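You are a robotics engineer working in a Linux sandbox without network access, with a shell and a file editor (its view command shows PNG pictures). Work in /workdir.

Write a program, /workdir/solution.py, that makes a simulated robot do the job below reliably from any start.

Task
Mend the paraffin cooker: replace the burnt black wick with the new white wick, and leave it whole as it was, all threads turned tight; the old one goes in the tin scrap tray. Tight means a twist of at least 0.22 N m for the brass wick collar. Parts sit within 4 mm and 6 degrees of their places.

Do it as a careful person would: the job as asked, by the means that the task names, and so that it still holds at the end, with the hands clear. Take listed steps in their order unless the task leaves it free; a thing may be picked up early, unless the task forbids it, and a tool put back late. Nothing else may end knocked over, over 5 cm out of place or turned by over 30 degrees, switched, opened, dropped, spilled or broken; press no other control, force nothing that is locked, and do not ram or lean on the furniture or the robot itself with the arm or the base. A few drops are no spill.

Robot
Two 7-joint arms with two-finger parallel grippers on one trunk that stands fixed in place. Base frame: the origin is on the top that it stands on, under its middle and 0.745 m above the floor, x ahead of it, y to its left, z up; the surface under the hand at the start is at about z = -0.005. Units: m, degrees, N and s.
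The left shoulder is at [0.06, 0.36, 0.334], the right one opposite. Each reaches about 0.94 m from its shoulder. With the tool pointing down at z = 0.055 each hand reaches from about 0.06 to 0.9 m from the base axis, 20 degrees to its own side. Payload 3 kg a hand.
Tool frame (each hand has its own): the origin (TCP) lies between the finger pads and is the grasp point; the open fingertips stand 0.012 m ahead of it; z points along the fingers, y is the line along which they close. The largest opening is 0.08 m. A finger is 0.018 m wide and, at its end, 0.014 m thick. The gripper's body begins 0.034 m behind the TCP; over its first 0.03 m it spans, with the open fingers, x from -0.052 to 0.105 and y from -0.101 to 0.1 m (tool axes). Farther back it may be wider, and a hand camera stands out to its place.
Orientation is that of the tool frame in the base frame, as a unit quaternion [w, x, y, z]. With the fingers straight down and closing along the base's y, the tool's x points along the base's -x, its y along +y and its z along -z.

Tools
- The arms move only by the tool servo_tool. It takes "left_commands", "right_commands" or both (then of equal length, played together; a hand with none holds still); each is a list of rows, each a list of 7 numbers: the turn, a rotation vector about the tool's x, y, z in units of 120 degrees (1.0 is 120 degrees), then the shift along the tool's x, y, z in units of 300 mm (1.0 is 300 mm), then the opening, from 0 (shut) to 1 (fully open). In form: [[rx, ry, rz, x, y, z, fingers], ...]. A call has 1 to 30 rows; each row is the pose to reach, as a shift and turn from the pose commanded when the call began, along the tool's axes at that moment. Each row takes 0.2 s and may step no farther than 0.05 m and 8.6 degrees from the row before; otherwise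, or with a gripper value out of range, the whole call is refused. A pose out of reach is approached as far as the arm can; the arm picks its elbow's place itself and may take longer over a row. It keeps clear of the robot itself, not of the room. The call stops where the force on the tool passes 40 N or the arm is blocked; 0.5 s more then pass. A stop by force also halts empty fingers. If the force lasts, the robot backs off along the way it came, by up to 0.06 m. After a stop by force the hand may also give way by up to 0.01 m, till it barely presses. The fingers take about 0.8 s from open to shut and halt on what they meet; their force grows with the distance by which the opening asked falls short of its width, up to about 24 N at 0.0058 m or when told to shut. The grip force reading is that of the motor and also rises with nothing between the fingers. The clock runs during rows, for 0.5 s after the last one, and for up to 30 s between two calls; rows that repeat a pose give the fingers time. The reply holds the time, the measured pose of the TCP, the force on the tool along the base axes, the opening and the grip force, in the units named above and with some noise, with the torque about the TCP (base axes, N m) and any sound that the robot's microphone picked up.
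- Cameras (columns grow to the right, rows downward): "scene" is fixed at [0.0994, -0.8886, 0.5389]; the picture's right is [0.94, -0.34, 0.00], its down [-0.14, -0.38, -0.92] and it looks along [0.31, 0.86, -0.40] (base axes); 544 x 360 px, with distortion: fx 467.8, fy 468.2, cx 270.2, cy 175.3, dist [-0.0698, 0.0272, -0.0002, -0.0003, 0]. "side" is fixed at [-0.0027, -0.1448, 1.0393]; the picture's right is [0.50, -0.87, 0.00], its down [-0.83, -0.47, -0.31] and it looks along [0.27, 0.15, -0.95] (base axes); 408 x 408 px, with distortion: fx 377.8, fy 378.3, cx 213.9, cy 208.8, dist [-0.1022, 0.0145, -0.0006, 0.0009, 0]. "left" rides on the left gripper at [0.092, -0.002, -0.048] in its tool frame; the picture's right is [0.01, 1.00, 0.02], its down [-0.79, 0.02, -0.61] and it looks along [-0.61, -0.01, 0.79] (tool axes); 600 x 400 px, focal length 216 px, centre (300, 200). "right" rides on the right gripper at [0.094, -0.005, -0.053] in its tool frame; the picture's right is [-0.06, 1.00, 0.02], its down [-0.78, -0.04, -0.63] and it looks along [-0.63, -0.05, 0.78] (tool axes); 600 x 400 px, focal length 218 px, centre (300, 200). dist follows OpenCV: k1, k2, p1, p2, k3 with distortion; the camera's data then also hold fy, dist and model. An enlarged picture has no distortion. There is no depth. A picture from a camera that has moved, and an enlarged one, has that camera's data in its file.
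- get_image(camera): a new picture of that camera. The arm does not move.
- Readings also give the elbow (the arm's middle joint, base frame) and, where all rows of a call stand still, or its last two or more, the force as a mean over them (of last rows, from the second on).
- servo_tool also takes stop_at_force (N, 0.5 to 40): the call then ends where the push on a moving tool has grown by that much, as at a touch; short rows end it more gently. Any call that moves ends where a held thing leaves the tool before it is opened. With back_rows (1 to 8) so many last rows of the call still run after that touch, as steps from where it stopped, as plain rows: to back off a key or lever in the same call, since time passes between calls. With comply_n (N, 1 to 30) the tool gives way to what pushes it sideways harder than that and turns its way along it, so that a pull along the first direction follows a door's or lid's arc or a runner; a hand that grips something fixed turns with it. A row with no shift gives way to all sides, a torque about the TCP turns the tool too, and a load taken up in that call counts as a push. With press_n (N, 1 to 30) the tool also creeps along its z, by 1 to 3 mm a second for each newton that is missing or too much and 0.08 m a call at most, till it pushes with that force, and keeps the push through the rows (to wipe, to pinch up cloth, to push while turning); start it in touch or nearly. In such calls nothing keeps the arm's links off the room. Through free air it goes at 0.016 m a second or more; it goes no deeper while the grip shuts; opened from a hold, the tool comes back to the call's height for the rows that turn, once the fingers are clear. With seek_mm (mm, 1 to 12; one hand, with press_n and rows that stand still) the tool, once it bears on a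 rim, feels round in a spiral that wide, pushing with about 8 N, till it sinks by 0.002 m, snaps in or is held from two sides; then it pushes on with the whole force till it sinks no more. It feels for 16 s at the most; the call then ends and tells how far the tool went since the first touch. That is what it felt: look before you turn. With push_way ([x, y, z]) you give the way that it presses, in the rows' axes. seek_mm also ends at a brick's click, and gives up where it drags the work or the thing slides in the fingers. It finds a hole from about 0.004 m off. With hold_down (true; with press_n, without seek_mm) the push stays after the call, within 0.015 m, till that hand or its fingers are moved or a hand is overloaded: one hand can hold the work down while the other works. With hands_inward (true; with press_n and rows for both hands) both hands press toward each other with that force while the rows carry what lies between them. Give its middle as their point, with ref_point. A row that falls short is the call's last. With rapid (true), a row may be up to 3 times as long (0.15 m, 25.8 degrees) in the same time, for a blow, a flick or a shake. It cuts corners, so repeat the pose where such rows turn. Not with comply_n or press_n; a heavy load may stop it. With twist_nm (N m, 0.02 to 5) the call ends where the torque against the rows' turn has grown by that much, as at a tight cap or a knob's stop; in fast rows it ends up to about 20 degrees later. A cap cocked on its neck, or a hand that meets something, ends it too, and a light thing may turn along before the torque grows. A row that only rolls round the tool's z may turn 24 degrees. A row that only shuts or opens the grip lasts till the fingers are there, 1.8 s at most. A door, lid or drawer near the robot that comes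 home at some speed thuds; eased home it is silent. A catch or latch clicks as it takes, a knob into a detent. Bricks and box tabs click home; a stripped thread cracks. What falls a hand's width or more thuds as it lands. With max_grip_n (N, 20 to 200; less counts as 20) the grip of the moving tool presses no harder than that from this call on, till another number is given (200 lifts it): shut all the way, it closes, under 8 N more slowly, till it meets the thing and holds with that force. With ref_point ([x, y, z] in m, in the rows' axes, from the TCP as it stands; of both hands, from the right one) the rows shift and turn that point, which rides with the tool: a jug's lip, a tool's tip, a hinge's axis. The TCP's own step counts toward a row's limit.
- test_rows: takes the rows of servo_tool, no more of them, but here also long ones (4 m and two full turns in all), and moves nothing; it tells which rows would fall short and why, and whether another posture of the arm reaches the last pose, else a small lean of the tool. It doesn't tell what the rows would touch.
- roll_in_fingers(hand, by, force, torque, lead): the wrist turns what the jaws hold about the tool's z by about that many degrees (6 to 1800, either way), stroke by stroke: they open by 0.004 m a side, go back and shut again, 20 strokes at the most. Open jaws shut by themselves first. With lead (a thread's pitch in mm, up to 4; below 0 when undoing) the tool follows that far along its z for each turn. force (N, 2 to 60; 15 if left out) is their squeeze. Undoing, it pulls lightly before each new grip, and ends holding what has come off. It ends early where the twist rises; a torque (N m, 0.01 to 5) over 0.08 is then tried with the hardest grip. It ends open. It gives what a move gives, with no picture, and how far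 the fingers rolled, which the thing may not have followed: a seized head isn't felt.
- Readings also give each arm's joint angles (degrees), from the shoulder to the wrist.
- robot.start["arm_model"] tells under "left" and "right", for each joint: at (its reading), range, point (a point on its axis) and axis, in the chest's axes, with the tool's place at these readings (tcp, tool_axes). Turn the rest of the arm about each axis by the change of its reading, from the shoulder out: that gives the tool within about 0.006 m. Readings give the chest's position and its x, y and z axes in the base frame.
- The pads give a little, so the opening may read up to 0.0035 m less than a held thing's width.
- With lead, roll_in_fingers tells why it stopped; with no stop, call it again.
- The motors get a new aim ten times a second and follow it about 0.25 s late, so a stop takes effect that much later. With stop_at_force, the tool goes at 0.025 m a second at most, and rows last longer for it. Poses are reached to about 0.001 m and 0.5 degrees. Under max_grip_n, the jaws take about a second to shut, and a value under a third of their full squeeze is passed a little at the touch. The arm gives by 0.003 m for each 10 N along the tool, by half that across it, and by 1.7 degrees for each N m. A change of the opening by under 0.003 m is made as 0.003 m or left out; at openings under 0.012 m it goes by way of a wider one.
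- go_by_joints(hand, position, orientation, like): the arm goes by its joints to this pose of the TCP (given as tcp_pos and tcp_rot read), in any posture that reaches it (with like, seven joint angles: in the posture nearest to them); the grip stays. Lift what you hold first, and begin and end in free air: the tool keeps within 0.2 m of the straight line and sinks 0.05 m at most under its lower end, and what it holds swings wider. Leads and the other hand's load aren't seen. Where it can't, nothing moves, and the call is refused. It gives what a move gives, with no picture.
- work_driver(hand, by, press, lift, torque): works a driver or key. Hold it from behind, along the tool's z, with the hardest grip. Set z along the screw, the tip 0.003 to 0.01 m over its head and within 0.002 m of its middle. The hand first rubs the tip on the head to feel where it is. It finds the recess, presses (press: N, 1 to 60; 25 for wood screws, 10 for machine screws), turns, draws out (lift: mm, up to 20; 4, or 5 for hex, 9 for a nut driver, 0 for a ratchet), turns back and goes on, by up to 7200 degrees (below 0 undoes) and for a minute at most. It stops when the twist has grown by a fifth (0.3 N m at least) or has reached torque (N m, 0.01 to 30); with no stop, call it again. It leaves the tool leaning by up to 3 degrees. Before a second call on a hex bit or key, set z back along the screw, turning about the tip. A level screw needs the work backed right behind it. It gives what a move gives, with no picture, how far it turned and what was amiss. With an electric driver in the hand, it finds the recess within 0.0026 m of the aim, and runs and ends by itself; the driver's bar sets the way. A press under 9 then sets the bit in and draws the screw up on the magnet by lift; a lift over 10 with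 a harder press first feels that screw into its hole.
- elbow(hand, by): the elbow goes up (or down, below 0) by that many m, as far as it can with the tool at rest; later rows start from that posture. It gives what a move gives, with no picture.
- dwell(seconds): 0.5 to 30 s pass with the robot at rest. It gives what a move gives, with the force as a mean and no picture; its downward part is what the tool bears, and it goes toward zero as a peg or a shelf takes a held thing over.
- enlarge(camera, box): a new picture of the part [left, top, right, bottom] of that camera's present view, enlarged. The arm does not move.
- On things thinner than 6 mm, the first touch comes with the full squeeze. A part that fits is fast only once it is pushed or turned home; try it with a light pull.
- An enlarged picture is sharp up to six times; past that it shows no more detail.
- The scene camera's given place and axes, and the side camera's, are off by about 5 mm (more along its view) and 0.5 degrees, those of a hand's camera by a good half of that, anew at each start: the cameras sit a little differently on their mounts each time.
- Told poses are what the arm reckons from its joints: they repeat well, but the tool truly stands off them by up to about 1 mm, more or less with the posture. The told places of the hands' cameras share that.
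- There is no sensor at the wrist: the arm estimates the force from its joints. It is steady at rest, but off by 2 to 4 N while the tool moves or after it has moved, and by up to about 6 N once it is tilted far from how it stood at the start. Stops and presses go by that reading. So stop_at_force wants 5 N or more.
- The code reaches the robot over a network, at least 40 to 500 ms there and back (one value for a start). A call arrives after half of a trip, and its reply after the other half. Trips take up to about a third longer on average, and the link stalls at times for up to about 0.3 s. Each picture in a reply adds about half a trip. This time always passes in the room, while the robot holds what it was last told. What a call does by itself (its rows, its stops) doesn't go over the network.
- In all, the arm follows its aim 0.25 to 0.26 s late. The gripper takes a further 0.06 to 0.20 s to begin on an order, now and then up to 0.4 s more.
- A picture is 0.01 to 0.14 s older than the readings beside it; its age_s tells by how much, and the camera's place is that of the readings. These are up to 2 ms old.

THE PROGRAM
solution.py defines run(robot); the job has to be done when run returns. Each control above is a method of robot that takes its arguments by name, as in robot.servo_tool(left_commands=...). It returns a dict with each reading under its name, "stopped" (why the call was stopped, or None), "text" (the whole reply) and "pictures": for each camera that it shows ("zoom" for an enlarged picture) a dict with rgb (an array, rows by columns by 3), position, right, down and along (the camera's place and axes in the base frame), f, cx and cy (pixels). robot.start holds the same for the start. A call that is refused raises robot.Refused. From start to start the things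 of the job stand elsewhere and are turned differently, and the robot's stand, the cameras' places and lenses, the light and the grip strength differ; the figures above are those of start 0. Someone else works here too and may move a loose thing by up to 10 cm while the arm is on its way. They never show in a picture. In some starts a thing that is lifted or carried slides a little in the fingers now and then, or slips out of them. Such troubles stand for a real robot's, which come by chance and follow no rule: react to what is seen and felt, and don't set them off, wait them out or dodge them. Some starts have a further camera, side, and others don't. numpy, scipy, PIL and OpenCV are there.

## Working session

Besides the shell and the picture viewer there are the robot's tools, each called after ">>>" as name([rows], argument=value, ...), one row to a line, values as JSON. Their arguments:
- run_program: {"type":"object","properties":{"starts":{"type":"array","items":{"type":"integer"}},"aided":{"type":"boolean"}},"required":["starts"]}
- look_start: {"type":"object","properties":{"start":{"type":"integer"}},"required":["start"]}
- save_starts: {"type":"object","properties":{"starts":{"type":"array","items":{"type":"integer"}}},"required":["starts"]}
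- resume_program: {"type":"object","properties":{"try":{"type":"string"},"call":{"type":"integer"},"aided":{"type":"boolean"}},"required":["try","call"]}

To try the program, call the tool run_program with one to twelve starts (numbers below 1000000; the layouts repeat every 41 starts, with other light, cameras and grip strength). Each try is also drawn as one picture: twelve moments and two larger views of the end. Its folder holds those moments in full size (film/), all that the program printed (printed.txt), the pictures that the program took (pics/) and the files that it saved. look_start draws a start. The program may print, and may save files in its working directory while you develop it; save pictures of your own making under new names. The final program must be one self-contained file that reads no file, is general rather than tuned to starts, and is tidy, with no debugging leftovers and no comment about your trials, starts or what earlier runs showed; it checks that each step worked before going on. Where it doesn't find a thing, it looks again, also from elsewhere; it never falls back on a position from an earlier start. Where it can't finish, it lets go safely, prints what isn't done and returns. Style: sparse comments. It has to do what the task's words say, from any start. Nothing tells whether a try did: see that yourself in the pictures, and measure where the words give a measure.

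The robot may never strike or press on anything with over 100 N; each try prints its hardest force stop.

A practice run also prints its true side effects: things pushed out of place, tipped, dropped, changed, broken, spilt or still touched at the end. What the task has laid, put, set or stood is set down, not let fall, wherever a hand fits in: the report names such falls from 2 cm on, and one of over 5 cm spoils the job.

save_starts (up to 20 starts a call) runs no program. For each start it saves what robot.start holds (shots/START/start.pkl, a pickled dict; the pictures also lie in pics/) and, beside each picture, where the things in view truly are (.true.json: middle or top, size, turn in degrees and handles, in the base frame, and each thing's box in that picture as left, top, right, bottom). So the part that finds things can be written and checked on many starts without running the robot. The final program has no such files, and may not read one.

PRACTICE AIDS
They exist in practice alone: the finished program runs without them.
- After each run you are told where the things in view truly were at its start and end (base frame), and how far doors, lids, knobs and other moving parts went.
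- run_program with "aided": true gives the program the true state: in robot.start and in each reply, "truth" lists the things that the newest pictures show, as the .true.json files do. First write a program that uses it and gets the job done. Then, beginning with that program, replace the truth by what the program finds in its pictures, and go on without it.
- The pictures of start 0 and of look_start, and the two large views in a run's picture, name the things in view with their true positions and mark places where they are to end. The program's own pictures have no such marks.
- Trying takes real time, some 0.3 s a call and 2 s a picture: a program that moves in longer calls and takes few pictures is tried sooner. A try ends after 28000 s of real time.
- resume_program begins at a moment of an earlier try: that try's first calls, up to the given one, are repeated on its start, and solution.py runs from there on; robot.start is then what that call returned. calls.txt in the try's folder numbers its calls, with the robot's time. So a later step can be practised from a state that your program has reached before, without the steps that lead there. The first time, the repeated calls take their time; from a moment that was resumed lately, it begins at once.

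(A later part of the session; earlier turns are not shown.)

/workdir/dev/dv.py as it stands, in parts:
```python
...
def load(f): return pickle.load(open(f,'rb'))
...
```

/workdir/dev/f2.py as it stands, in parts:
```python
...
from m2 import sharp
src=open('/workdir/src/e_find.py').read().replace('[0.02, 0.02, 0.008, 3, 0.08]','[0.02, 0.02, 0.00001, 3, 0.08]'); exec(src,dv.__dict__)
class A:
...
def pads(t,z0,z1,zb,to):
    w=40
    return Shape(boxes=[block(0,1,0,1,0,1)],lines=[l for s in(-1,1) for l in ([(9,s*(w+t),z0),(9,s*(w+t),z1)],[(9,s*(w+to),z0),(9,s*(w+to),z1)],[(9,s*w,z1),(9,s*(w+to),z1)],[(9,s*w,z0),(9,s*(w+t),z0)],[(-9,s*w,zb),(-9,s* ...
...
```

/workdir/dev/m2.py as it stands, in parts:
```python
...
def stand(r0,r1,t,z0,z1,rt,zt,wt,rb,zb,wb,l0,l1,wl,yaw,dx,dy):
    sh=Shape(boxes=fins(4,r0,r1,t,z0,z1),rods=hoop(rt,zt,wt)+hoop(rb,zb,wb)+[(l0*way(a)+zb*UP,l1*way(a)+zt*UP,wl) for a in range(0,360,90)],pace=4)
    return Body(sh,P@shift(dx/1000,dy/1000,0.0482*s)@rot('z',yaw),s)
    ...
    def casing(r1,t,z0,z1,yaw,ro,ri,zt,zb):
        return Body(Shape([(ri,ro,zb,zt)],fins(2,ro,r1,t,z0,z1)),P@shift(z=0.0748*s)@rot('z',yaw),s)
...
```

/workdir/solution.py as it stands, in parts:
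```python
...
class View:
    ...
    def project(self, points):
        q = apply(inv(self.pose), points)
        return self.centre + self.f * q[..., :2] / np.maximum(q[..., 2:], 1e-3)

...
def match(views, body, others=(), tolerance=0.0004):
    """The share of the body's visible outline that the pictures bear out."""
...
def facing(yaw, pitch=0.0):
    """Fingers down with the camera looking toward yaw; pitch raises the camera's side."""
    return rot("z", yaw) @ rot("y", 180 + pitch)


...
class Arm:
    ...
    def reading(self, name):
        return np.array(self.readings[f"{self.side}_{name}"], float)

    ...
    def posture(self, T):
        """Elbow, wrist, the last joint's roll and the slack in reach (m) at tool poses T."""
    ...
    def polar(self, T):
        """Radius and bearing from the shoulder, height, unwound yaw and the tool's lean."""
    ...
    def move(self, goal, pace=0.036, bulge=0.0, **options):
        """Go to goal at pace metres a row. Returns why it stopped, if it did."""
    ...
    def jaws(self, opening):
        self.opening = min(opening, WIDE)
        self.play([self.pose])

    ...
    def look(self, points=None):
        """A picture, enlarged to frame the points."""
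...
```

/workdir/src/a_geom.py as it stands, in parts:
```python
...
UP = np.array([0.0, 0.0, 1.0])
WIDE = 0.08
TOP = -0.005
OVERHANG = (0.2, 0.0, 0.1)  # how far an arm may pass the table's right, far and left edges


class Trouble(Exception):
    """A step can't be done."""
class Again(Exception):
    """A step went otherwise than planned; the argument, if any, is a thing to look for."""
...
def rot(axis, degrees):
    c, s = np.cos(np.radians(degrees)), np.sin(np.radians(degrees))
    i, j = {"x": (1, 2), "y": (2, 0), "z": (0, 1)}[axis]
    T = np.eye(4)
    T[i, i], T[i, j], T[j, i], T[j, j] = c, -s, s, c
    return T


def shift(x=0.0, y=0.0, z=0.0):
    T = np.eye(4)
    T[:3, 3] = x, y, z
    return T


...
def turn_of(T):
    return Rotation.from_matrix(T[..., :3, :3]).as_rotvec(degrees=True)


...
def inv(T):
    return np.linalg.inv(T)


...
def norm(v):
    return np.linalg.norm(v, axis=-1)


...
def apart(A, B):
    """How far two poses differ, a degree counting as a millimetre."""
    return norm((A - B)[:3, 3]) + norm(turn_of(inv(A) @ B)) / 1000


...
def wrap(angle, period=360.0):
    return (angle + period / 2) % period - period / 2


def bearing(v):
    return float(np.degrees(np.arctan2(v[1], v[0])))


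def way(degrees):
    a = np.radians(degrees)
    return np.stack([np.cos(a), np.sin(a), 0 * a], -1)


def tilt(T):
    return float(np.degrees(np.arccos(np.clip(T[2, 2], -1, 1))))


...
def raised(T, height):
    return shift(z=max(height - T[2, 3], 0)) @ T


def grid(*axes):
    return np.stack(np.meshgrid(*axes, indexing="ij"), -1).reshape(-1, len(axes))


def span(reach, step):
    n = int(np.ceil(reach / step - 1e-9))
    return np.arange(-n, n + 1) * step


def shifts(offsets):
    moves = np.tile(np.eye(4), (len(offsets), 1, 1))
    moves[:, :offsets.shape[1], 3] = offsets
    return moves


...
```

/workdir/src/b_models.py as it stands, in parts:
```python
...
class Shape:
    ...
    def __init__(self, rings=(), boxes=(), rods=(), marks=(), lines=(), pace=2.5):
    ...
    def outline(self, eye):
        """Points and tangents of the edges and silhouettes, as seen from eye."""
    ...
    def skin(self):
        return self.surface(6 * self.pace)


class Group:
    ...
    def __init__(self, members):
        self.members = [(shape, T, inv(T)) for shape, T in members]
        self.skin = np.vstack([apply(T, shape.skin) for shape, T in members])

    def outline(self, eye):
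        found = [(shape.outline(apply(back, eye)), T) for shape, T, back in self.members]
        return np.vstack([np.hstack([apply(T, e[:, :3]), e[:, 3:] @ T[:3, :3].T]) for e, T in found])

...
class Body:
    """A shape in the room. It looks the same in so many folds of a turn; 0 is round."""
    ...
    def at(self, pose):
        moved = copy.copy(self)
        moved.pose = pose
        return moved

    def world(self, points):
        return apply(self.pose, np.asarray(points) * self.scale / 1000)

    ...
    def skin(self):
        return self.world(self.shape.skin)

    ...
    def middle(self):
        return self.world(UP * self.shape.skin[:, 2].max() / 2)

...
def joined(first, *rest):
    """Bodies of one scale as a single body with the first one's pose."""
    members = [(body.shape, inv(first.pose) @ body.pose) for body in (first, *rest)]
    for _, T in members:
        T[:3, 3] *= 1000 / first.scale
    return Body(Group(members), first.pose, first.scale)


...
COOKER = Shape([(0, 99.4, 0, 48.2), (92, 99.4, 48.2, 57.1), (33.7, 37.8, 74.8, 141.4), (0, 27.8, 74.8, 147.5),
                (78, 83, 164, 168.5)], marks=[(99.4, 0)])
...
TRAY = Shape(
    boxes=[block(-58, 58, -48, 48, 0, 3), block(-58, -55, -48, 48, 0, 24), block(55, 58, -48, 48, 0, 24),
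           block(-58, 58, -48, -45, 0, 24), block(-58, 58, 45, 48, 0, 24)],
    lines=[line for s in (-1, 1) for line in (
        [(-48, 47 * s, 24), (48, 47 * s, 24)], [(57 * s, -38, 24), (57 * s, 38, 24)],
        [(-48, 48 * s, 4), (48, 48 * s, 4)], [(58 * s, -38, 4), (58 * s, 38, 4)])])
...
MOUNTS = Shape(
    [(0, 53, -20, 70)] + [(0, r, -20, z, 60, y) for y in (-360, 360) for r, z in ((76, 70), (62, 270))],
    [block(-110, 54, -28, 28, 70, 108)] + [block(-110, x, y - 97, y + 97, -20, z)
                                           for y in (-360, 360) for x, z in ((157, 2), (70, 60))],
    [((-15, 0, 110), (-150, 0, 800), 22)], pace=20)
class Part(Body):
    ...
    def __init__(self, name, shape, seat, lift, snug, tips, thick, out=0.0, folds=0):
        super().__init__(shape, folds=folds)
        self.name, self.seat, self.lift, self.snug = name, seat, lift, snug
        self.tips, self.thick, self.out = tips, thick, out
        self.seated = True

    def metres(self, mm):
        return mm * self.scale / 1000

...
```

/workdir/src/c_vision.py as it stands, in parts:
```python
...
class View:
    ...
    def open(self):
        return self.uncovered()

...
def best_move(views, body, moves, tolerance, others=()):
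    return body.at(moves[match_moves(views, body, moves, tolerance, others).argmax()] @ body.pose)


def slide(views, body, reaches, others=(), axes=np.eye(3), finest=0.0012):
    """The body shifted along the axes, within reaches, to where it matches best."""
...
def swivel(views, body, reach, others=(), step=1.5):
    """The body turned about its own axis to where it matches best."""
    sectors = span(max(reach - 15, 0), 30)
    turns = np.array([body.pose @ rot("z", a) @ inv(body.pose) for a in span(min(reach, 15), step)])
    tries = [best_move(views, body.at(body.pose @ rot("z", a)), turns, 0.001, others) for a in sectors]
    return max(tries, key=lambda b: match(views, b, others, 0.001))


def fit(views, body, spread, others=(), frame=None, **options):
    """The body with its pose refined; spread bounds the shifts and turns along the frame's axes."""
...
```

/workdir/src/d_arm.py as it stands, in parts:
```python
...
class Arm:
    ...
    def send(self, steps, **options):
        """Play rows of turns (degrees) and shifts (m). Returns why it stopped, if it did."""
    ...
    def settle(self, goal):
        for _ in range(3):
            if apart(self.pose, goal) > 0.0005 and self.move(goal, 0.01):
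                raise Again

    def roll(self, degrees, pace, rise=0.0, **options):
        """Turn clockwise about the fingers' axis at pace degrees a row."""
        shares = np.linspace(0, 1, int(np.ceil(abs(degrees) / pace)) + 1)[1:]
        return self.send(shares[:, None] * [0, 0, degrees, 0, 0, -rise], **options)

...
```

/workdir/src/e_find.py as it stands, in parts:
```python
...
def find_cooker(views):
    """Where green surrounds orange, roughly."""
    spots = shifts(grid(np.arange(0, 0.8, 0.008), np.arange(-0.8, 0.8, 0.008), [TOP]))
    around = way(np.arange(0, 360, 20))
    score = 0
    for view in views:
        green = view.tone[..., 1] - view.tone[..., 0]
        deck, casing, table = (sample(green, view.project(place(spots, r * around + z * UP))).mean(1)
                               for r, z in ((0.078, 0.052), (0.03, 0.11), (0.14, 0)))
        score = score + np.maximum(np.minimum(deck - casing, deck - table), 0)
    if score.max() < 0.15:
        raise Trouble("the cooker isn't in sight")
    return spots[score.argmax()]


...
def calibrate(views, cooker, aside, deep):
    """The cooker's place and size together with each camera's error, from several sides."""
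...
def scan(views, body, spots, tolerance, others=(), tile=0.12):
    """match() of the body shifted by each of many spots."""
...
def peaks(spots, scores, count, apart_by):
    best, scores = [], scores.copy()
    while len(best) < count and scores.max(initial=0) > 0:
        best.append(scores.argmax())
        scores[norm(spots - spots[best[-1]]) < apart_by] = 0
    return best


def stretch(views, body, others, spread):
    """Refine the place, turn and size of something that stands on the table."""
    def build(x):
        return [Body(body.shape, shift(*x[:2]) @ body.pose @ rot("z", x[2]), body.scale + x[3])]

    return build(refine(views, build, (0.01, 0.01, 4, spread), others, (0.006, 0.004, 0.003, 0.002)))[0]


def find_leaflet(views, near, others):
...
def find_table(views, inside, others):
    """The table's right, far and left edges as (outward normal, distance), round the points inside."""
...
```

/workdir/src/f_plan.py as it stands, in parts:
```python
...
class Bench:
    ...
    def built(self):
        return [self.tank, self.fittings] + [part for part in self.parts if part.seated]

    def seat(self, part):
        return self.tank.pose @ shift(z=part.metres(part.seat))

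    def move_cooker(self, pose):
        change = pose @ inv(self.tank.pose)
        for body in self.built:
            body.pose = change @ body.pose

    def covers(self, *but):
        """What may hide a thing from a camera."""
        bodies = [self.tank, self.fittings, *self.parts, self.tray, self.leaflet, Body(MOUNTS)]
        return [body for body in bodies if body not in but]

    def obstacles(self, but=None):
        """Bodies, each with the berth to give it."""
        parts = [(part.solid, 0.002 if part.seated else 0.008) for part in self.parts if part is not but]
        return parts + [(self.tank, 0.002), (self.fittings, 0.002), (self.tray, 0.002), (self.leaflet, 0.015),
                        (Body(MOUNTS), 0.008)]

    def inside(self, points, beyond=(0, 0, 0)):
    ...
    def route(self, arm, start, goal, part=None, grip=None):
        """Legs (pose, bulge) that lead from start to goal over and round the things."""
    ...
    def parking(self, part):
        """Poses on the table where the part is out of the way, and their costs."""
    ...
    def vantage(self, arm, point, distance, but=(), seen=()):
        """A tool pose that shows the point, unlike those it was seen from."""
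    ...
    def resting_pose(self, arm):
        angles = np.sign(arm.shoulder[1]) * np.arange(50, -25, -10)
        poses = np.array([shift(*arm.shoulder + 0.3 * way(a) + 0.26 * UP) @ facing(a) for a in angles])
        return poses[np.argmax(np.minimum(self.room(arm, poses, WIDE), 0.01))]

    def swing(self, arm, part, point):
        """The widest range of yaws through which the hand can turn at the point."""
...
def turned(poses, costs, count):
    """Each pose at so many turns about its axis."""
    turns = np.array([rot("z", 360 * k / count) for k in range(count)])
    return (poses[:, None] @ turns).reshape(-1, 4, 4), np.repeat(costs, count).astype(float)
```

```bash
cd /workdir && python3 - <<'E'
p='src/e_find.py'; s=open(p).read()
s=s.replace('''    if score.max() < 0.15:
        raise Trouble("the cooker isn't in sight")
''','')
s=s.replace('''def stretch(''','''def on_level(views, body, reach, others):
    """The body moved on its level, within reach, to where the pictures have it."""
    body = slide(views, body, (reach, reach, 0), others)
    if body.folds:
        body = swivel(views, body, 12, others)
    return fit(views, body, (0.002, 0.002, 0, 0, 0, 2 * bool(body.folds)), others)


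def stretch(''')
s=s.replace("body.scale + x[3])]","body.scale + x[3], body.folds)]")
open(p,'w').write(s)
E
cat > src/g_job.py <<'E'
# ---------------------------------------------------------------- the job

class Looker(Bench):
    """Keeps the bench's record true to what the cameras show."""

    def go(self, goal):
        legs = self.route(self.arm, self.arm.pose, goal, self.load, self.grip)
        if legs is None:
            raise Trouble("the arm has no clear way")
        for pose, bulge in legs:
            if apart(self.arm.pose, pose) > 0.001 and self.arm.move(pose, 0.025 if self.load else 0.036, bulge):
                raise Again
        self.follow()

    def follow(self):
        if self.load:
            self.load.pose = self.arm.pose @ inv(self.grip)

    def rest(self, arm):
        self.arm = arm
        self.go(self.resting_pose(arm))
        arm.idle = arm.bodies(arm.pose)

    def use(self, arm):
        if arm is not self.arm:
            self.rest(self.arm)
            self.arm = arm

    def tour(self, point, distance, count, but=()):
        """Take the camera to so many different views of the point."""
        seen = []
        for _ in range(count):
            pose = self.vantage(self.arm, point, distance, but, seen)
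            if pose is not None:
                seen.append(pose)
                self.go(pose)
                yield

    def size_up(self, cooker):
        for body in (self.tank, self.fittings, *self.parts):
            body.scale = cooker.scale
        self.tank.pose = self.fittings.pose = cooker.pose
        for part in self.built[2:]:
            part.pose = self.seat(part)

    def overview(self):
        """From high up, roughly: the cooker, the leaflet and the table's edges."""
        views = [arm.look() for arm in self.arms]
        for ahead, height, pitch in ((0.33, 0.45, 28), (0.38, 0.42, 38), (0.3, 0.52, 20)):
            for arm in self.arms:
                arm.move(raised(arm.pose, 0.4))
                arm.move(shift(ahead, arm.pose[1, 3], height) @ facing(0, pitch))
                arm.idle = arm.bodies(arm.pose)
            views += [arm.look() for arm in self.arms]
            cooker = calibrate(views[2:], Body(COOKER, find_cooker(views[2:]), 1.03), 0.04, 0.05)
            others = [cooker, Body(MOUNTS)]
            self.leaflet = find_leaflet(views, cooker.pose[:3, 3], others)
            note('overview', match(views[2:], cooker, (), 0.002), match(views, self.leaflet, others, 0.002))  #dev
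            if min(match(views[2:], cooker, (), 0.002), match(views, self.leaflet, others, 0.002)) > 0.3:
                self.size_up(cooker)
                feet = np.vstack([cooker.skin, self.leaflet.skin]) * [1, 1, 0] + self.level * UP
                self.edges = find_table(views, feet, others + [self.leaflet])
                return views
        raise Trouble("the cooker and its leaflet aren't in sight")

    def survey(self):
        views, close = self.overview(), []
        self.rest(self.arms[1])
        for arm in self.arms:
            self.use(arm)
            close += [arm.look() for _ in self.tour(self.stand.middle, 0.26, 3, self.built)]
        cooker = calibrate(views[2:] + close, Body(COOKER, self.tank.pose, self.tank.scale), 0.01, 0.015)
        self.size_up(cooker)
        for body in (self.stand, self.casing, self.fittings):
            others = self.covers(body, self.stand if body is self.stand else None)
            body.pose = fit(close, swivel(close, body, 180 / body.folds, others), (0, 0, 0, 0, 0, 2), others).pose
        for part in (self.stand, self.casing):
            part.yaw = wrap(bearing((inv(self.fittings.pose) @ part.pose)[:, 0]), 360 / part.folds)
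        self.size_up(cooker.at(self.fittings.pose))
        cooker = calibrate(views[2:] + close, joined(*self.built), 0, 0)
        note('cooker', match(close, cooker), self.stand.yaw, self.casing.yaw, [e[1] for e in self.edges])  #dev
        if match(close, cooker) < 0.45:
            raise Trouble("the cooker doesn't look as expected")
        self.size_up(cooker)
        for body in (self.wick, self.tray):
            if not self.search(views + close, body):
                self.find(body)

    def search(self, views, body):
        """Look for a loose thing all over the table in these pictures."""
        step = 0.004 if body.folds == 0 else 0.008
        others = self.covers(body)
        spots = self.spots(step, 0.0, body)[0]
        poses = [rot("z", yaw) for yaw in np.arange(0, 360 / (body.folds or 360), 12)]
        scores = np.array([scan(views[:4], body.at(pose), spots, step / 2, others, 25 * step) for pose in poses])
        found = [on_level(views, body.at(shift(*spots[k]) @ poses[scores[:, k].argmax()]), 2 * step, others)
                 for k in peaks(spots, scores.max(0), 4, 0.03)]
        marks = [self.agrees(views, one, others) for one in found]
        note('search', name_of(body), np.round(marks, 2))  #dev
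        if max(marks, default=0) > 0.4:
            body.pose = found[np.argmax(marks)].pose
            return True

    def agrees(self, views, body, others):
        return match(views, body, others, 0.002 if body.shape is TRAY else 0.0004)

    def find(self, body):
        for arm in [self.arm] if self.load else sorted(self.arms, key=lambda arm: arm is not self.arm):
            self.use(arm)
            point = np.r_[body.pose[:2, 3], self.level]
            if self.search([arm.look() for _ in self.tour(point, 0.4, 3, self.covers())], body):
                return
        raise Trouble("a part is nowhere to be seen")

    def see(self, body, view=None, reach=0.012):
        """Bring a thing's place up to date from a close picture."""
        view = view or self.arm.look(self.frame(body))
        members = self.built if body in self.built else [body]
        whole, others = joined(*members) if len(members) > 1 else body, self.covers(*members)
        found = on_level([view], whole, reach, others)
        mark = self.agrees([view], found, others)
        seen(self, view, members[0], whole, found, mark, others)  #dev
        if mark < 0.3:
            raise Again(members[0])
        if len(members) > 1:
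            self.move_cooker(found.pose)
        else:
            body.pose = found.pose

    def frame(self, *bodies):
        """Points that a picture of these things should take in."""
        bodies = [body for body in bodies if body]
        bodies += [self.tank] * any(body in self.built for body in bodies)
        return np.vstack([body.skin + 0.012 * way(a) for body in bodies for a in (0, 120, 240)])

    def in_fingers(self, view):
        """Where this picture alone has the load; it can slide and swing between the pads."""
        self.follow()
        tool, others, found = self.arm.pose, self.covers(self.load), self.load
        for step, angle, count in ((0.002, 4, 7), (0.0007, 1.3, 3)):
            moves = [shift(x, 0, z) @ rot("y", a) for x, z, a in grid(*[span(count, 1)] * 3) * [step, step, angle]]
            found = best_move([view], found, tool @ np.array(moves) @ inv(tool), 0.7 * step, others)
        kept, found = (fit([view], body, (0.002, 0.0005, 0.002, 0.3, 2, 0.2), others, tool) for body in (self.load, found))
        marks = match([view], kept, others) + 0.03, match([view], found, others)
        return (kept, found)[np.argmax(marks)], max(marks)

    def see_load(self, view):
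        found, mark = self.in_fingers(view)
        held(self, view, found, mark)  #dev
        looks = inv(self.arm.pose) @ found.pose
        if apart(looks, self.looks) > 0.0015:
            self.grip, self.looks = self.grip @ self.looks @ inv(looks), looks
            self.follow()


class Mender(Looker):
    def approach(self, part, grip):
        """Bring the open fingers round the part."""
        arm, above, expected = self.arm, shift(z=part.rise()), part.pose
        self.go(above @ part.pose @ grip)
        self.see(part)
        if apart(expected, part.pose) > 0.008:
            raise Again
        arm.jaws(part.opening)
        arm.settle(above @ part.pose @ grip)
        if arm.move(part.pose @ grip, 0.005, stop_at_force=9):
            raise Again
        arm.settle(part.pose @ grip)

    def clasp(self, part):
        self.arm.jaws(0)
        if not -0.004 < self.arm.width - part.metres(part.thick) < 0.0025:
            raise Again

    def take(self, part, grip):
        arm, rise = self.arm, part.rise(part.seated)
        self.approach(part, grip)
        if part is self.collar and part.seated:
            view = self.unscrew()
        else:
            self.clasp(part)
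            view = arm.look(self.frame(part))
            self.see(part, view, 0.005)
        self.load, self.grip, part.seated = part, inv(part.pose) @ arm.pose, False
        self.looks = inv(arm.pose) @ self.in_fingers(view)[0].pose
        note('bias', (self.looks - inv(self.grip))[:3, 3] * 1000, turn_of(self.looks @ self.grip))  #dev
        if arm.move(shift(z=rise) @ arm.pose, 0.005, stop_at_force=25):
            raise Again
        self.follow()

    def lower(self, part, goal, base):
        """Carry the load to its goal, which moves with the base, and bring it down there."""
        arm, seating = self.arm, base is self.tank
        relative = inv(base.pose) @ goal if base else None
        heights = part.rise(seating), part.metres(part.snug) * seating + 0.007
        self.go(shift(z=heights[0]) @ goal @ self.grip)
        for height in heights:
            if arm.move(shift(z=height) @ goal @ self.grip, 0.005, stop_at_force=8):
                raise Again
            if seating or height == heights[0]:
                self.follow()
                view = arm.look(self.frame(part, base))
                self.see_load(view)
                if base:
                    self.see(base, view)
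                    goal = base.pose @ relative
                if apart(arm.pose, shift(z=height) @ goal @ self.grip) > 0.012:
                    raise Again
                arm.settle(shift(z=height) @ goal @ self.grip)
        allowed = 0.009 if seating and part is self.collar else 0.0025
        for feel in (False, True):
            if feel:
                down = (-UP @ arm.aim[:3, :3]).tolist()
                arm.send(np.zeros((4, 6)), press_n=7, seek_mm=3, push_way=down)
            else:
                arm.move(shift(z=-0.002) @ goal @ self.grip, 0.002, stop_at_force=7)
            self.follow()
            self.see_load(arm.look(self.frame(part, base)))
            note('down', part.name, (part.pose - goal)[:3, 3] * 1000, tilt(part.pose), 'FELT' * feel)  #dev
            if (part.pose - goal)[2, 3] < allowed and tilt(inv(goal) @ part.pose) < 4:
                return
            if not seating:
                break
        raise Again

    def let_go(self, part):
        self.load = self.grip = None
        self.arm.jaws(max(part.opening, self.arm.width + 0.006) if self.arm.opening == 0 else self.arm.opening)
        self.arm.move(shift(z=part.rise() + 0.01) @ self.arm.pose, 0.015)
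        self.arm.jaws(WIDE)

    def goals(self, part, base):
        if base is self.tank:
            poses, costs = turned(self.seat(part)[None], [0.5 * (part is not self.wick)], part.folds or 24)
            return poses, costs * (np.arange(len(costs)) > 0)
        if base is self.tray:
            return turned(self.tray.pose @ shifts(np.array([[0, 0, 0.0035]])), [0], 24)
        return self.parking(part)

    def bring(self, part, base=None):
        """Move the part onto the tank, into the tray or, with no base, out of the way."""
        for _ in range(10):
            try:
                plan = self.plan(part, *self.goals(part, base), base is self.tank)
                if plan is None:
                    raise Trouble(f"no hand can move the {part.name}")
                arm, grip, goal = plan
                note('==', part.name, name_of(base), arm.side, round(180 - tilt(grip)), goal[:2, 3])  #dev
                self.use(arm)
                if not self.load:
                    self.take(part, grip)
                self.lower(part, goal, base)
                if base is self.tank and part is self.collar:
                    self.tighten()
                self.let_go(part)
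                part.seated = base is self.tank
                part.pose = self.seat(part) if part.seated else goal
                self.see(part)
                return
            except Again as event:
                again(self, part, event)  #dev
                if isinstance(event, Lost) or not self.load:
                    self.let_go(part)
                else:
                    self.arm.move(raised(self.arm.pose, (goal @ self.grip)[2, 3] + part.rise(True)), 0.005)
                    self.follow()
                for body in [part] if isinstance(event, Lost) and not part.seated else event.args:
                    self.find(body)
        raise Trouble(f"the {part.name} won't go to its place")

    def regrip(self, yaw):
        """Open, swing round to yaw, centre on the collar and shut again."""
        arm = self.arm
        arm.jaws(self.collar.opening)
        arm.roll(arm.polar(arm.pose)[3] - yaw + 0.01, 22)
        self.see(self.tank)
        arm.settle(shift(*self.tank.pose[:2, 3], arm.pose[2, 3]) @ facing(yaw))
        self.clasp(self.collar)

    def unscrew(self):
        """Turn the collar till it lifts without the tank; returns the picture that shows it."""
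        arm, collar = self.arm, self.collar
        below, turned_by = collar.pose[2, 3] - arm.pose[2, 3], 0
        while turned_by < 3000:
            low, high = self.swing(arm, collar, arm.pose[:3, 3])
            self.regrip(low)
            if not turned_by:
                before = self.tank.pose
                arm.roll(-20, 3, press_n=18)
                self.see(self.tank)
                if apart(before, self.tank.pose) > 0.011:
                    raise Trouble("the collar is seized")
            stroke = high - arm.polar(arm.pose)[3]
            arm.roll(-stroke, 8.5, LEAD * stroke / 360) if stroke < 250 else arm.roll(-250, 8.5, LEAD * 250 / 360)
            turned_by += stroke
            collar.pose = shift(z=arm.pose[2, 3] + below - collar.pose[2, 3]) @ collar.pose
            if turned_by > 1150:
                screwed = arm.pose
                arm.move(shift(z=0.005) @ screwed, 0.002, stop_at_force=10)
                view, others = arm.look(self.frame(self.tank)), self.covers(self.tank)
                tank = slide([view], self.tank, (0.002, 0.002, 0.008), others)
                note('lifted', (tank.pose - self.tank.pose)[:3, 3] * 1000)  #dev
                if arm.pose[2, 3] - screwed[2, 3] - (tank.pose[2, 3] - self.level) > 0.003:
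                    collar.pose = shift(z=arm.pose[2, 3] + below - collar.pose[2, 3]) @ collar.pose
                    return view
                arm.move(screwed, 0.002)
        raise Trouble("the collar doesn't come off")

    def tighten(self):
        arm, collar = self.arm, self.collar
        low, high = self.swing(arm, collar, arm.pose[:3, 3])
        turned_by = 0
        while turned_by < 2500:
            yaw = arm.polar(arm.pose)[3]
            stopped = yaw - low > 10 and arm.roll(min(yaw - low, 210), 7, press_n=12, twist_nm=0.3)
            turned_by += yaw - arm.polar(arm.pose)[3]
            self.follow()
            self.regrip(high)
            note('stroke', turned_by, stopped)  #dev
            if stopped and "twist" in (arm.roll(30, 1.5, press_n=18, twist_nm=0.5) or ""):
                return
        raise Trouble("the collar doesn't come tight")

    def mend(self):
        self.survey()
        for part in self.parts[:6]:
            self.bring(part)
        self.bring(self.burnt, self.tray)
        for part in [self.wick] + self.parts[5::-1]:
            self.bring(part, self.tank)
        self.rest(self.arm)


def run(robot):
    readings = dict(robot.start)
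    mender = Mender([Arm(robot, side, readings) for side in ("left", "right")])
    try:
        mender.mend()
    except Trouble as trouble:
        print(f"Not done: {trouble}.")
E
python3 - <<'E'
p='/workdir/src/a_geom.py'; s=open(p).read()
s=s.replace("TOP = -0.005\n","TOP = -0.005\nLEAD = 0.00175\n")
open(p,'w').write(s)
p='/workdir/src/b_models.py'; s=open(p).read()
s=s.replace("        self.seated = True\n","        self.seated, self.yaw = True, 0.0\n").replace("super().__init__(shape, folds=folds)","super().__init__(shape, shift(z=-1), folds=folds)")
open(p,'w').write(s)
p='/workdir/src/f_plan.py'; s=open(p).read()
s=s.replace("return self.tank.pose @ shift(z=part.metres(part.seat))","return self.tank.pose @ shift(z=part.metres(part.seat)) @ rot(\"z\", part.yaw)")
s=s.replace('''        parts = [(part.solid, 0.002 if part.seated else 0.008) for part in self.parts if part is not but]
        return parts + [(self.tank, 0.002), (self.fittings, 0.002), (self.tray, 0.002), (self.leaflet, 0.015),
                        (Body(MOUNTS), 0.008)]
''','''        return ([(part.solid, 0.002 if part.seated else 0.008) for part in self.parts if part is not but]
                + [(body, 0.002) for body in (self.tank, self.fittings, self.tray) if body is not but]
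                + [(self.leaflet, 0.015), (Body(MOUNTS), 0.008)])
''')
open(p,'w').write(s)
E
cat > dev/log.py <<'E'

# ---- development logging
import pickle, time, traceback, os, builtins
LOG = {'n': 0, 'truth': {}}
_LOGF = open('log.txt', 'w', buffering=1)
np.set_printoptions(precision=3, suppress=True, linewidth=200)
def note(*a):
    builtins.print(*[round(float(x), 2) if isinstance(x, (float, np.floating)) else x for x in a], file=_LOGF)
def print(*a):
    note(*a); builtins.print(*a)
TRUE = {'pot stand': 'black pot stand', 'flame spreader': 'flame spreader', 'casing': 'orange burner casing', 'outer sleeve': 'flanged outer sleeve',
        'inner sleeve': 'narrow inner sleeve', 'collar': 'brass wick collar', 'burnt wick': 'burnt black wick', 'new wick': 'new white wick',
        'tank': 'green paraffin cooker tank', 'tray': 'tin scrap tray'}
def name_of(b):
    return None if b is None else getattr(b, 'name', None) or ('tray' if b.shape is TRAY else 'tank')
def off(name, b):
    t = LOG['truth'].get(TRUE.get(name))
    if not t or t['n'] < LOG['n']: return ''
    c = t.get('centre') or t['top']
    s = 'err %s' % np.round((b.middle[:2] - c[:2]) * 1000, 1)
    if 'foot_top_z' in t: s += ' z %.1f' % ((b.skin[:, 2].min() - t['foot_top_z'][0]) * 1000)
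    if b.folds: s += ' yaw %.1f' % wrap(bearing(b.pose[:, 0]) - t['yaw'], 360 / b.folds)
    s += ' tilt %s' % t.get('tilt')
    k = LOG['truth'].get(TRUE['collar'])
    if name == 'tank' and k and k['n'] >= LOG['n']: s += ' tankyaw %d rel %d cz %s' % (t['yaw'], wrap(k['yaw'] - t['yaw']), k.get('foot_top_z'))
    return s
def paint(view, body, others, col):
    if not hasattr(view, 'im'): view.im = np.ascontiguousarray((255 * (view.rgb[..., ::-1] / 255.) ** 0.65).astype('u1'))
    for u in view.project(body.world(view.outline(body, others)[0][:, :3])) - 0.5:
        cv2.circle(view.im, (int(u[0] * 16), int(u[1] * 16)), 8, col, -1, cv2.LINE_AA, 4)
    cv2.imwrite('o%03d.jpg' % view.n, view.im[::-1, ::-1])
def state(self, n):
    pickle.dump(dict(parts=[(p.pose, p.seated, p.yaw) for p in self.parts], tank=self.tank.pose, scale=self.tank.scale, tray=self.tray.pose, trayscale=self.tray.scale,
                     leaflet=(self.leaflet.pose, self.leaflet.scale), edges=self.edges, load=name_of(self.load), grip=self.grip,
                     arm=self.arm.side, fix=[a.fix for a in self.arms], readings={k: v for k, v in self.arm.readings.items() if k != 'pictures'}), open('s%03d.pkl' % n, 'wb'))
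def seen(self, view, first, whole, found, mark, others):
    note('  see v%d' % view.n, name_of(first), 'm', mark, 'moved', np.round((found.pose - whole.pose)[:2, 3] * 1000, 1), turn_of(inv(whole.pose) @ found.pose)[2], off(name_of(first), found))
    paint(view, found, others, (0, 255, 255)); state(self, view.n)
def held(self, view, found, mark):
    looks = inv(self.arm.pose) @ found.pose
    note('  held v%d' % view.n, 'm', mark, 'slip', np.round((looks - self.looks)[:3, 3] * 1000, 1), np.round(turn_of(looks @ inv(self.looks)), 1), off(found.name, found), '| kept', off(found.name, self.load))
    paint(view, found, self.covers(self.load), (255, 255, 0)); state(self, view.n)
def again(self, part, event):
    where = [f.name for f in traceback.extract_tb(event.__traceback__)][1:]
    print('Again', part.name, type(event).__name__, [name_of(b) for b in event.args], [w for w in where if w[0] != '_'], round(self.arm.readings['clock']))
_call, _view, _send = Arm.call, Arm.view, Arm.send
def _call2(self, name, **a):
    r = _call(self, name, **a)
    t = r.get('truth') or []
    if isinstance(t, dict): t = t.get('things', [])
    if r.get('pictures'):
        for x in t: LOG['truth'][x['name']] = dict(x, n=LOG['n'] + 1)
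    ex = [l for l in r['text'].split('\n') if not l.startswith(('left_', 'right_', 'chest', 'clock', 'truth')) and 'allow a turn' not in l]
    if ex and name not in ('get_image', 'enlarge'): note('      !', ex)
    return r
def _view2(self, picture):
    v = _view(self, picture)
    LOG['n'] += 1; v.n = LOG['n']
    d = {k: w for k, w in picture.items() if k != 'rgb'}
    d.update(jpg=cv2.imencode('.png', picture['rgb'][..., ::-1])[1], side=self.side, pose=self.pose, width=self.width,
             fix=self.fix.copy(), T=dict(LOG['truth']), clock=self.readings['clock'])
    pickle.dump(d, open('v%03d.pkl' % v.n, 'wb'))
    return v
def _send2(self, steps, **o):
    try:
        return _send(self, steps, **o)
    finally:
        T = self.pose; q = self.polar(T); el, wr, roll, slack = self.posture(T)
        note('    %6.1f %s n%2d' % (self.readings['clock'], self.side[0], len(steps)), np.round(T[:3, 3] * 1000, 1), 'yaw %.1f lean %.1f %.1f' % (q[3], q[4], q[5]),
             'F', self.reading('ft_force'), 'tz %.2f' % self.reading('torque')[2], 'w %.1f %.0f' % (self.width * 1000, self.reading('finger_force')),
             'el %.2f sl %.2f' % (norm(el - self.reading('elbow')), slack), ' '.join('%s=%s' % kv for kv in o.items() if kv[0] != 'push_way'))
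Arm.call, Arm.view, Arm.send = _call2, _view2, _send2
E
cat > mk.sh <<'E'
#!/bin/bash
cd /workdir
if [ "$1" = final ]; then cat src/*.py | grep -v '#dev' > solution.py; else cat src/*.py dev/log.py "$@" > solution.py; fi
python3 -m py_compile solution.py && wc -l solution.py; python3 -m pyflakes solution.py 2>/dev/null | head
E
chmod +x mk.sh; ./mk.sh; df -h /workdir | tail -1
```

```text
1522 solution.py
/dev/vda        252G  2.2G   79G   3% /
```

>>> run_program(starts=[15,2,8,27], aided=true)

```text
start 15: the program ran to its end; ended at 420 s after 240 calls; force stops 1, the hardest at 40 N; side effects: none; picture: runs/014_start15/film.png
truly, at the start (base frame, m): green paraffin cooker tank middle [0.396, -0.217, 0.04], turned -131.0 degrees; new white wick middle [0.332, -0.001, 0.011], turned -94.0 degrees; flanged outer sleeve middle [0.396, -0.217, 0.101], turned -131.0 degrees; orange burner casing middle [0.396, -0.217, 0.102], turned -131.0 degrees; flame spreader middle [0.396, -0.217, 0.142], turned -131.0 degrees; black pot stand middle [0.396, -0.217, 0.109], turned -131.0 degrees; brass wick collar middle [0.396, -0.217, 0.056], turned -131.0 degrees; tin scrap tray top [0.329, 0.154, 0.0], turned -68.0 degrees; paraffin cooker leaflet middle [0.654, -0.105, 0.123], turned -91.0 degrees; tin scrap tray middle [0.329, 0.154, 0.008], turned -68.0 degrees
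truly, at the end (base frame, m): green paraffin cooker tank middle [0.393, -0.21, 0.04], turned -131.0 degrees; new white wick middle [0.332, -0.001, 0.011], turned -94.0 degrees; narrow inner sleeve middle [0.47, -0.05, 0.027], turned -135.0 degrees; flanged outer sleeve middle [0.196, -0.15, 0.03], turned -150.0 degrees; orange burner casing middle [0.27, -0.4, 0.028], turned -120.0 degrees; flame spreader middle [0.371, -0.627, 0.008], turned 149.0 degrees; black pot stand middle [0.495, -0.451, 0.06], turned 180.0 degrees; brass wick collar middle [0.443, 0.049, 0.006], turned 71.0 degrees; burnt black wick middle [0.393, -0.211, 0.067], turned -131.0 degrees; tin scrap tray top [0.329, 0.154, 0.0], turned -68.0 degrees; tin scrap tray middle [0.329, 0.154, 0.008], turned -68.0 degrees; paraffin cooker leaflet middle [0.654, -0.105, 0.123], turned -91.0 degrees
Not done: no hand can move the burnt wick.

start 2: the program ran to its end; ended at 399 s after 199 calls; force stops 0; side effects: wick collar is still touched; picture: runs/014_start2/film.png
truly, at the start (base frame, m): green paraffin cooker tank middle [0.306, -0.185, 0.041], turned -109.0 degrees; new white wick middle [0.137, 0.073, 0.01], turned 161.0 degrees; flanged outer sleeve middle [0.306, -0.185, 0.105], turned -109.0 degrees; orange burner casing middle [0.306, -0.185, 0.106], turned -109.0 degrees; flame spreader middle [0.306, -0.185, 0.149], turned -109.0 degrees; black pot stand middle [0.306, -0.185, 0.114], turned -109.0 degrees; brass wick collar middle [0.306, -0.185, 0.058], turned -109.0 degrees; tin scrap tray top [0.268, 0.127, -0.002], turned 148.0 degrees; paraffin cooker leaflet middle [0.583, -0.155, 0.122], turned -93.0 degrees
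truly, at the end (base frame, m): green paraffin cooker tank middle [0.304, -0.184, 0.041], turned -111.0 degrees; new white wick middle [0.137, 0.073, 0.01], turned 161.0 degrees; narrow inner sleeve middle [0.12, -0.15, 0.028], turned -135.0 degrees; flanged outer sleeve middle [0.397, 0.001, 0.031], turned -86.0 degrees; orange burner casing middle [0.569, 0.228, 0.029], turned -59.0 degrees; flame spreader middle [0.545, -0.476, 0.007], turned -152.0 degrees; black pot stand middle [0.346, -0.45, 0.063], turned -135.0 degrees; brass wick collar middle [0.304, -0.184, 0.061], turned 40.0 degrees; burnt black wick middle [0.305, -0.183, 0.069], turned -110.0 degrees; tin scrap tray top [0.268, 0.127, -0.002], turned 148.0 degrees; paraffin cooker leaflet middle [0.583, -0.155, 0.122], turned -93.0 degrees; tin scrap tray middle [0.268, 0.127, 0.006], turned 148.0 degrees
Not done: the hand has no room to turn the collar.

start 8: the program ran to its end; ended at 309 s after 146 calls; force stops 0; side effects: wick outer is still touched; picture: runs/014_start8/film.png
truly, at the start (base frame, m): green paraffin cooker tank middle [0.229, -0.183, 0.038], turned -118.0 degrees; new white wick middle [0.257, -0.011, 0.009], turned -33.0 degrees; flanged outer sleeve middle [0.229, -0.183, 0.1], turned -118.0 degrees; orange burner casing middle [0.229, -0.183, 0.101], turned -118.0 degrees; flame spreader middle [0.229, -0.183, 0.141], turned -118.0 degrees; black pot stand middle [0.229, -0.183, 0.108], turned -118.0 degrees; brass wick collar middle [0.229, -0.183, 0.055], turned -118.0 degrees; tin scrap tray top [0.291, 0.097, -0.002], turned -114.0 degrees; paraffin cooker leaflet middle [0.6, -0.157, 0.137], turned -85.0 degrees; tin scrap tray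 middle [0.291, 0.097, 0.006], turned -114.0 degrees
truly, at the end (base frame, m): green paraffin cooker tank middle [0.229, -0.183, 0.038], turned -118.0 degrees; new white wick middle [0.257, -0.011, 0.009], turned -33.0 degrees; narrow inner sleeve middle [0.23, -0.182, 0.105], turned -118.0 degrees; flanged outer sleeve middle [0.229, -0.182, 0.189], turned -118.0 degrees; orange burner casing middle [0.595, 0.2, 0.027], turned -65.0 degrees; flame spreader middle [0.371, -0.051, 0.006], turned -105.0 degrees; black pot stand middle [0.32, -0.425, 0.059], turned -180.0 degrees; brass wick collar middle [0.229, -0.183, 0.055], turned -118.0 degrees; burnt black wick middle [0.229, -0.183, 0.065], turned -118.0 degrees; tin scrap tray top [0.291, 0.097, -0.002], turned -114.0 degrees; tin scrap tray middle [0.291, 0.097, 0.006], turned -114.0 degrees; paraffin cooker leaflet middle [0.6, -0.157, 0.137], turned -85.0 degrees
Again outer sleeve Again [] ['lower', 'go'] 275
Again outer sleeve Again [] ['lower', 'go'] 279
Again outer sleeve Again [] ['lower', 'go'] 282
Again outer sleeve Again [] ['lower', 'go'] 286
Again outer sleeve Again [] ['lower', 'go'] 290
Again outer sleeve Again [] ['lower', 'go'] 293
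Again outer sleeve Again [] ['lower', 'go'] 297
Again outer sleeve Again [] ['lower', 'go'] 301
Again outer sleeve Again [] ['lower', 'go'] 305
Again outer sleeve Again [] ['lower', 'go'] 308
Not done: the outer sleeve won't go to its place.

start 27: the program ran to its end; ended at 601 s after 360 calls; force stops 1, the hardest at 40 N; side effects: none; picture: runs/014_start27/film.png
truly, at the start (base frame, m): green paraffin cooker tank middle [0.295, -0.097, 0.04], turned -98.0 degrees; new white wick middle [0.286, 0.055, 0.011], turned 23.0 degrees; flanged outer sleeve middle [0.295, -0.097, 0.101], turned -98.0 degrees; orange burner casing middle [0.295, -0.097, 0.102], turned -98.0 degrees; flame spreader middle [0.295, -0.097, 0.142], turned -98.0 degrees; black pot stand middle [0.295, -0.097, 0.109], turned -98.0 degrees; brass wick collar middle [0.295, -0.097, 0.057], turned -98.0 degrees; tin scrap tray top [0.33, 0.2, 0.0], turned 72.0 degrees; paraffin cooker leaflet middle [0.598, 0.035, 0.127], turned -70.0 degrees; tin scrap tray middle [0.33, 0.2, 0.008], turned 72.0 degrees
truly, at the end (base frame, m): green paraffin cooker tank middle [0.299, -0.1, 0.04], turned -101.0 degrees; new white wick middle [0.299, -0.1, 0.067], turned 12.0 degrees; narrow inner sleeve middle [0.12, -0.125, 0.028], turned -90.0 degrees; flanged outer sleeve middle [0.271, -0.375, 0.031], turned -46.0 degrees; orange burner casing middle [0.47, 0.35, 0.029], turned -61.0 degrees; flame spreader middle [0.645, -0.376, 0.008], turned -151.0 degrees; black pot stand middle [0.446, -0.3, 0.061], turned -135.0 degrees; brass wick collar middle [0.221, -0.301, 0.006], turned 44.0 degrees; burnt black wick middle [0.327, 0.203, 0.015], turned -20.0 degrees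; tin scrap tray top [0.33, 0.2, 0.0], turned 72.0 degrees
Again casing Again [] ['lower'] 211
Again collar Again [] ['lower'] 419
Again collar Again [] ['take', 'approach', 'go'] 547
Again collar Again [] ['take', 'approach', 'go'] 552
Again collar Again [] ['take', 'approach', 'go'] 558
Again collar Again [] ['take', 'approach', 'go'] 564
Again collar Again [] ['take', 'approach', 'go'] 570
Again collar Again [] ['take', 'approach', 'go'] 575
Again collar Again [] ['take', 'approach', 'go'] 581
Again collar Again [] ['take', 'approach', 'go'] 586
Again collar Again [] ['take', 'approach', 'go'] 592
Again collar Again [] ['take', 'approach', 'go'] 598
Not done: the collar won't go to its place.
```

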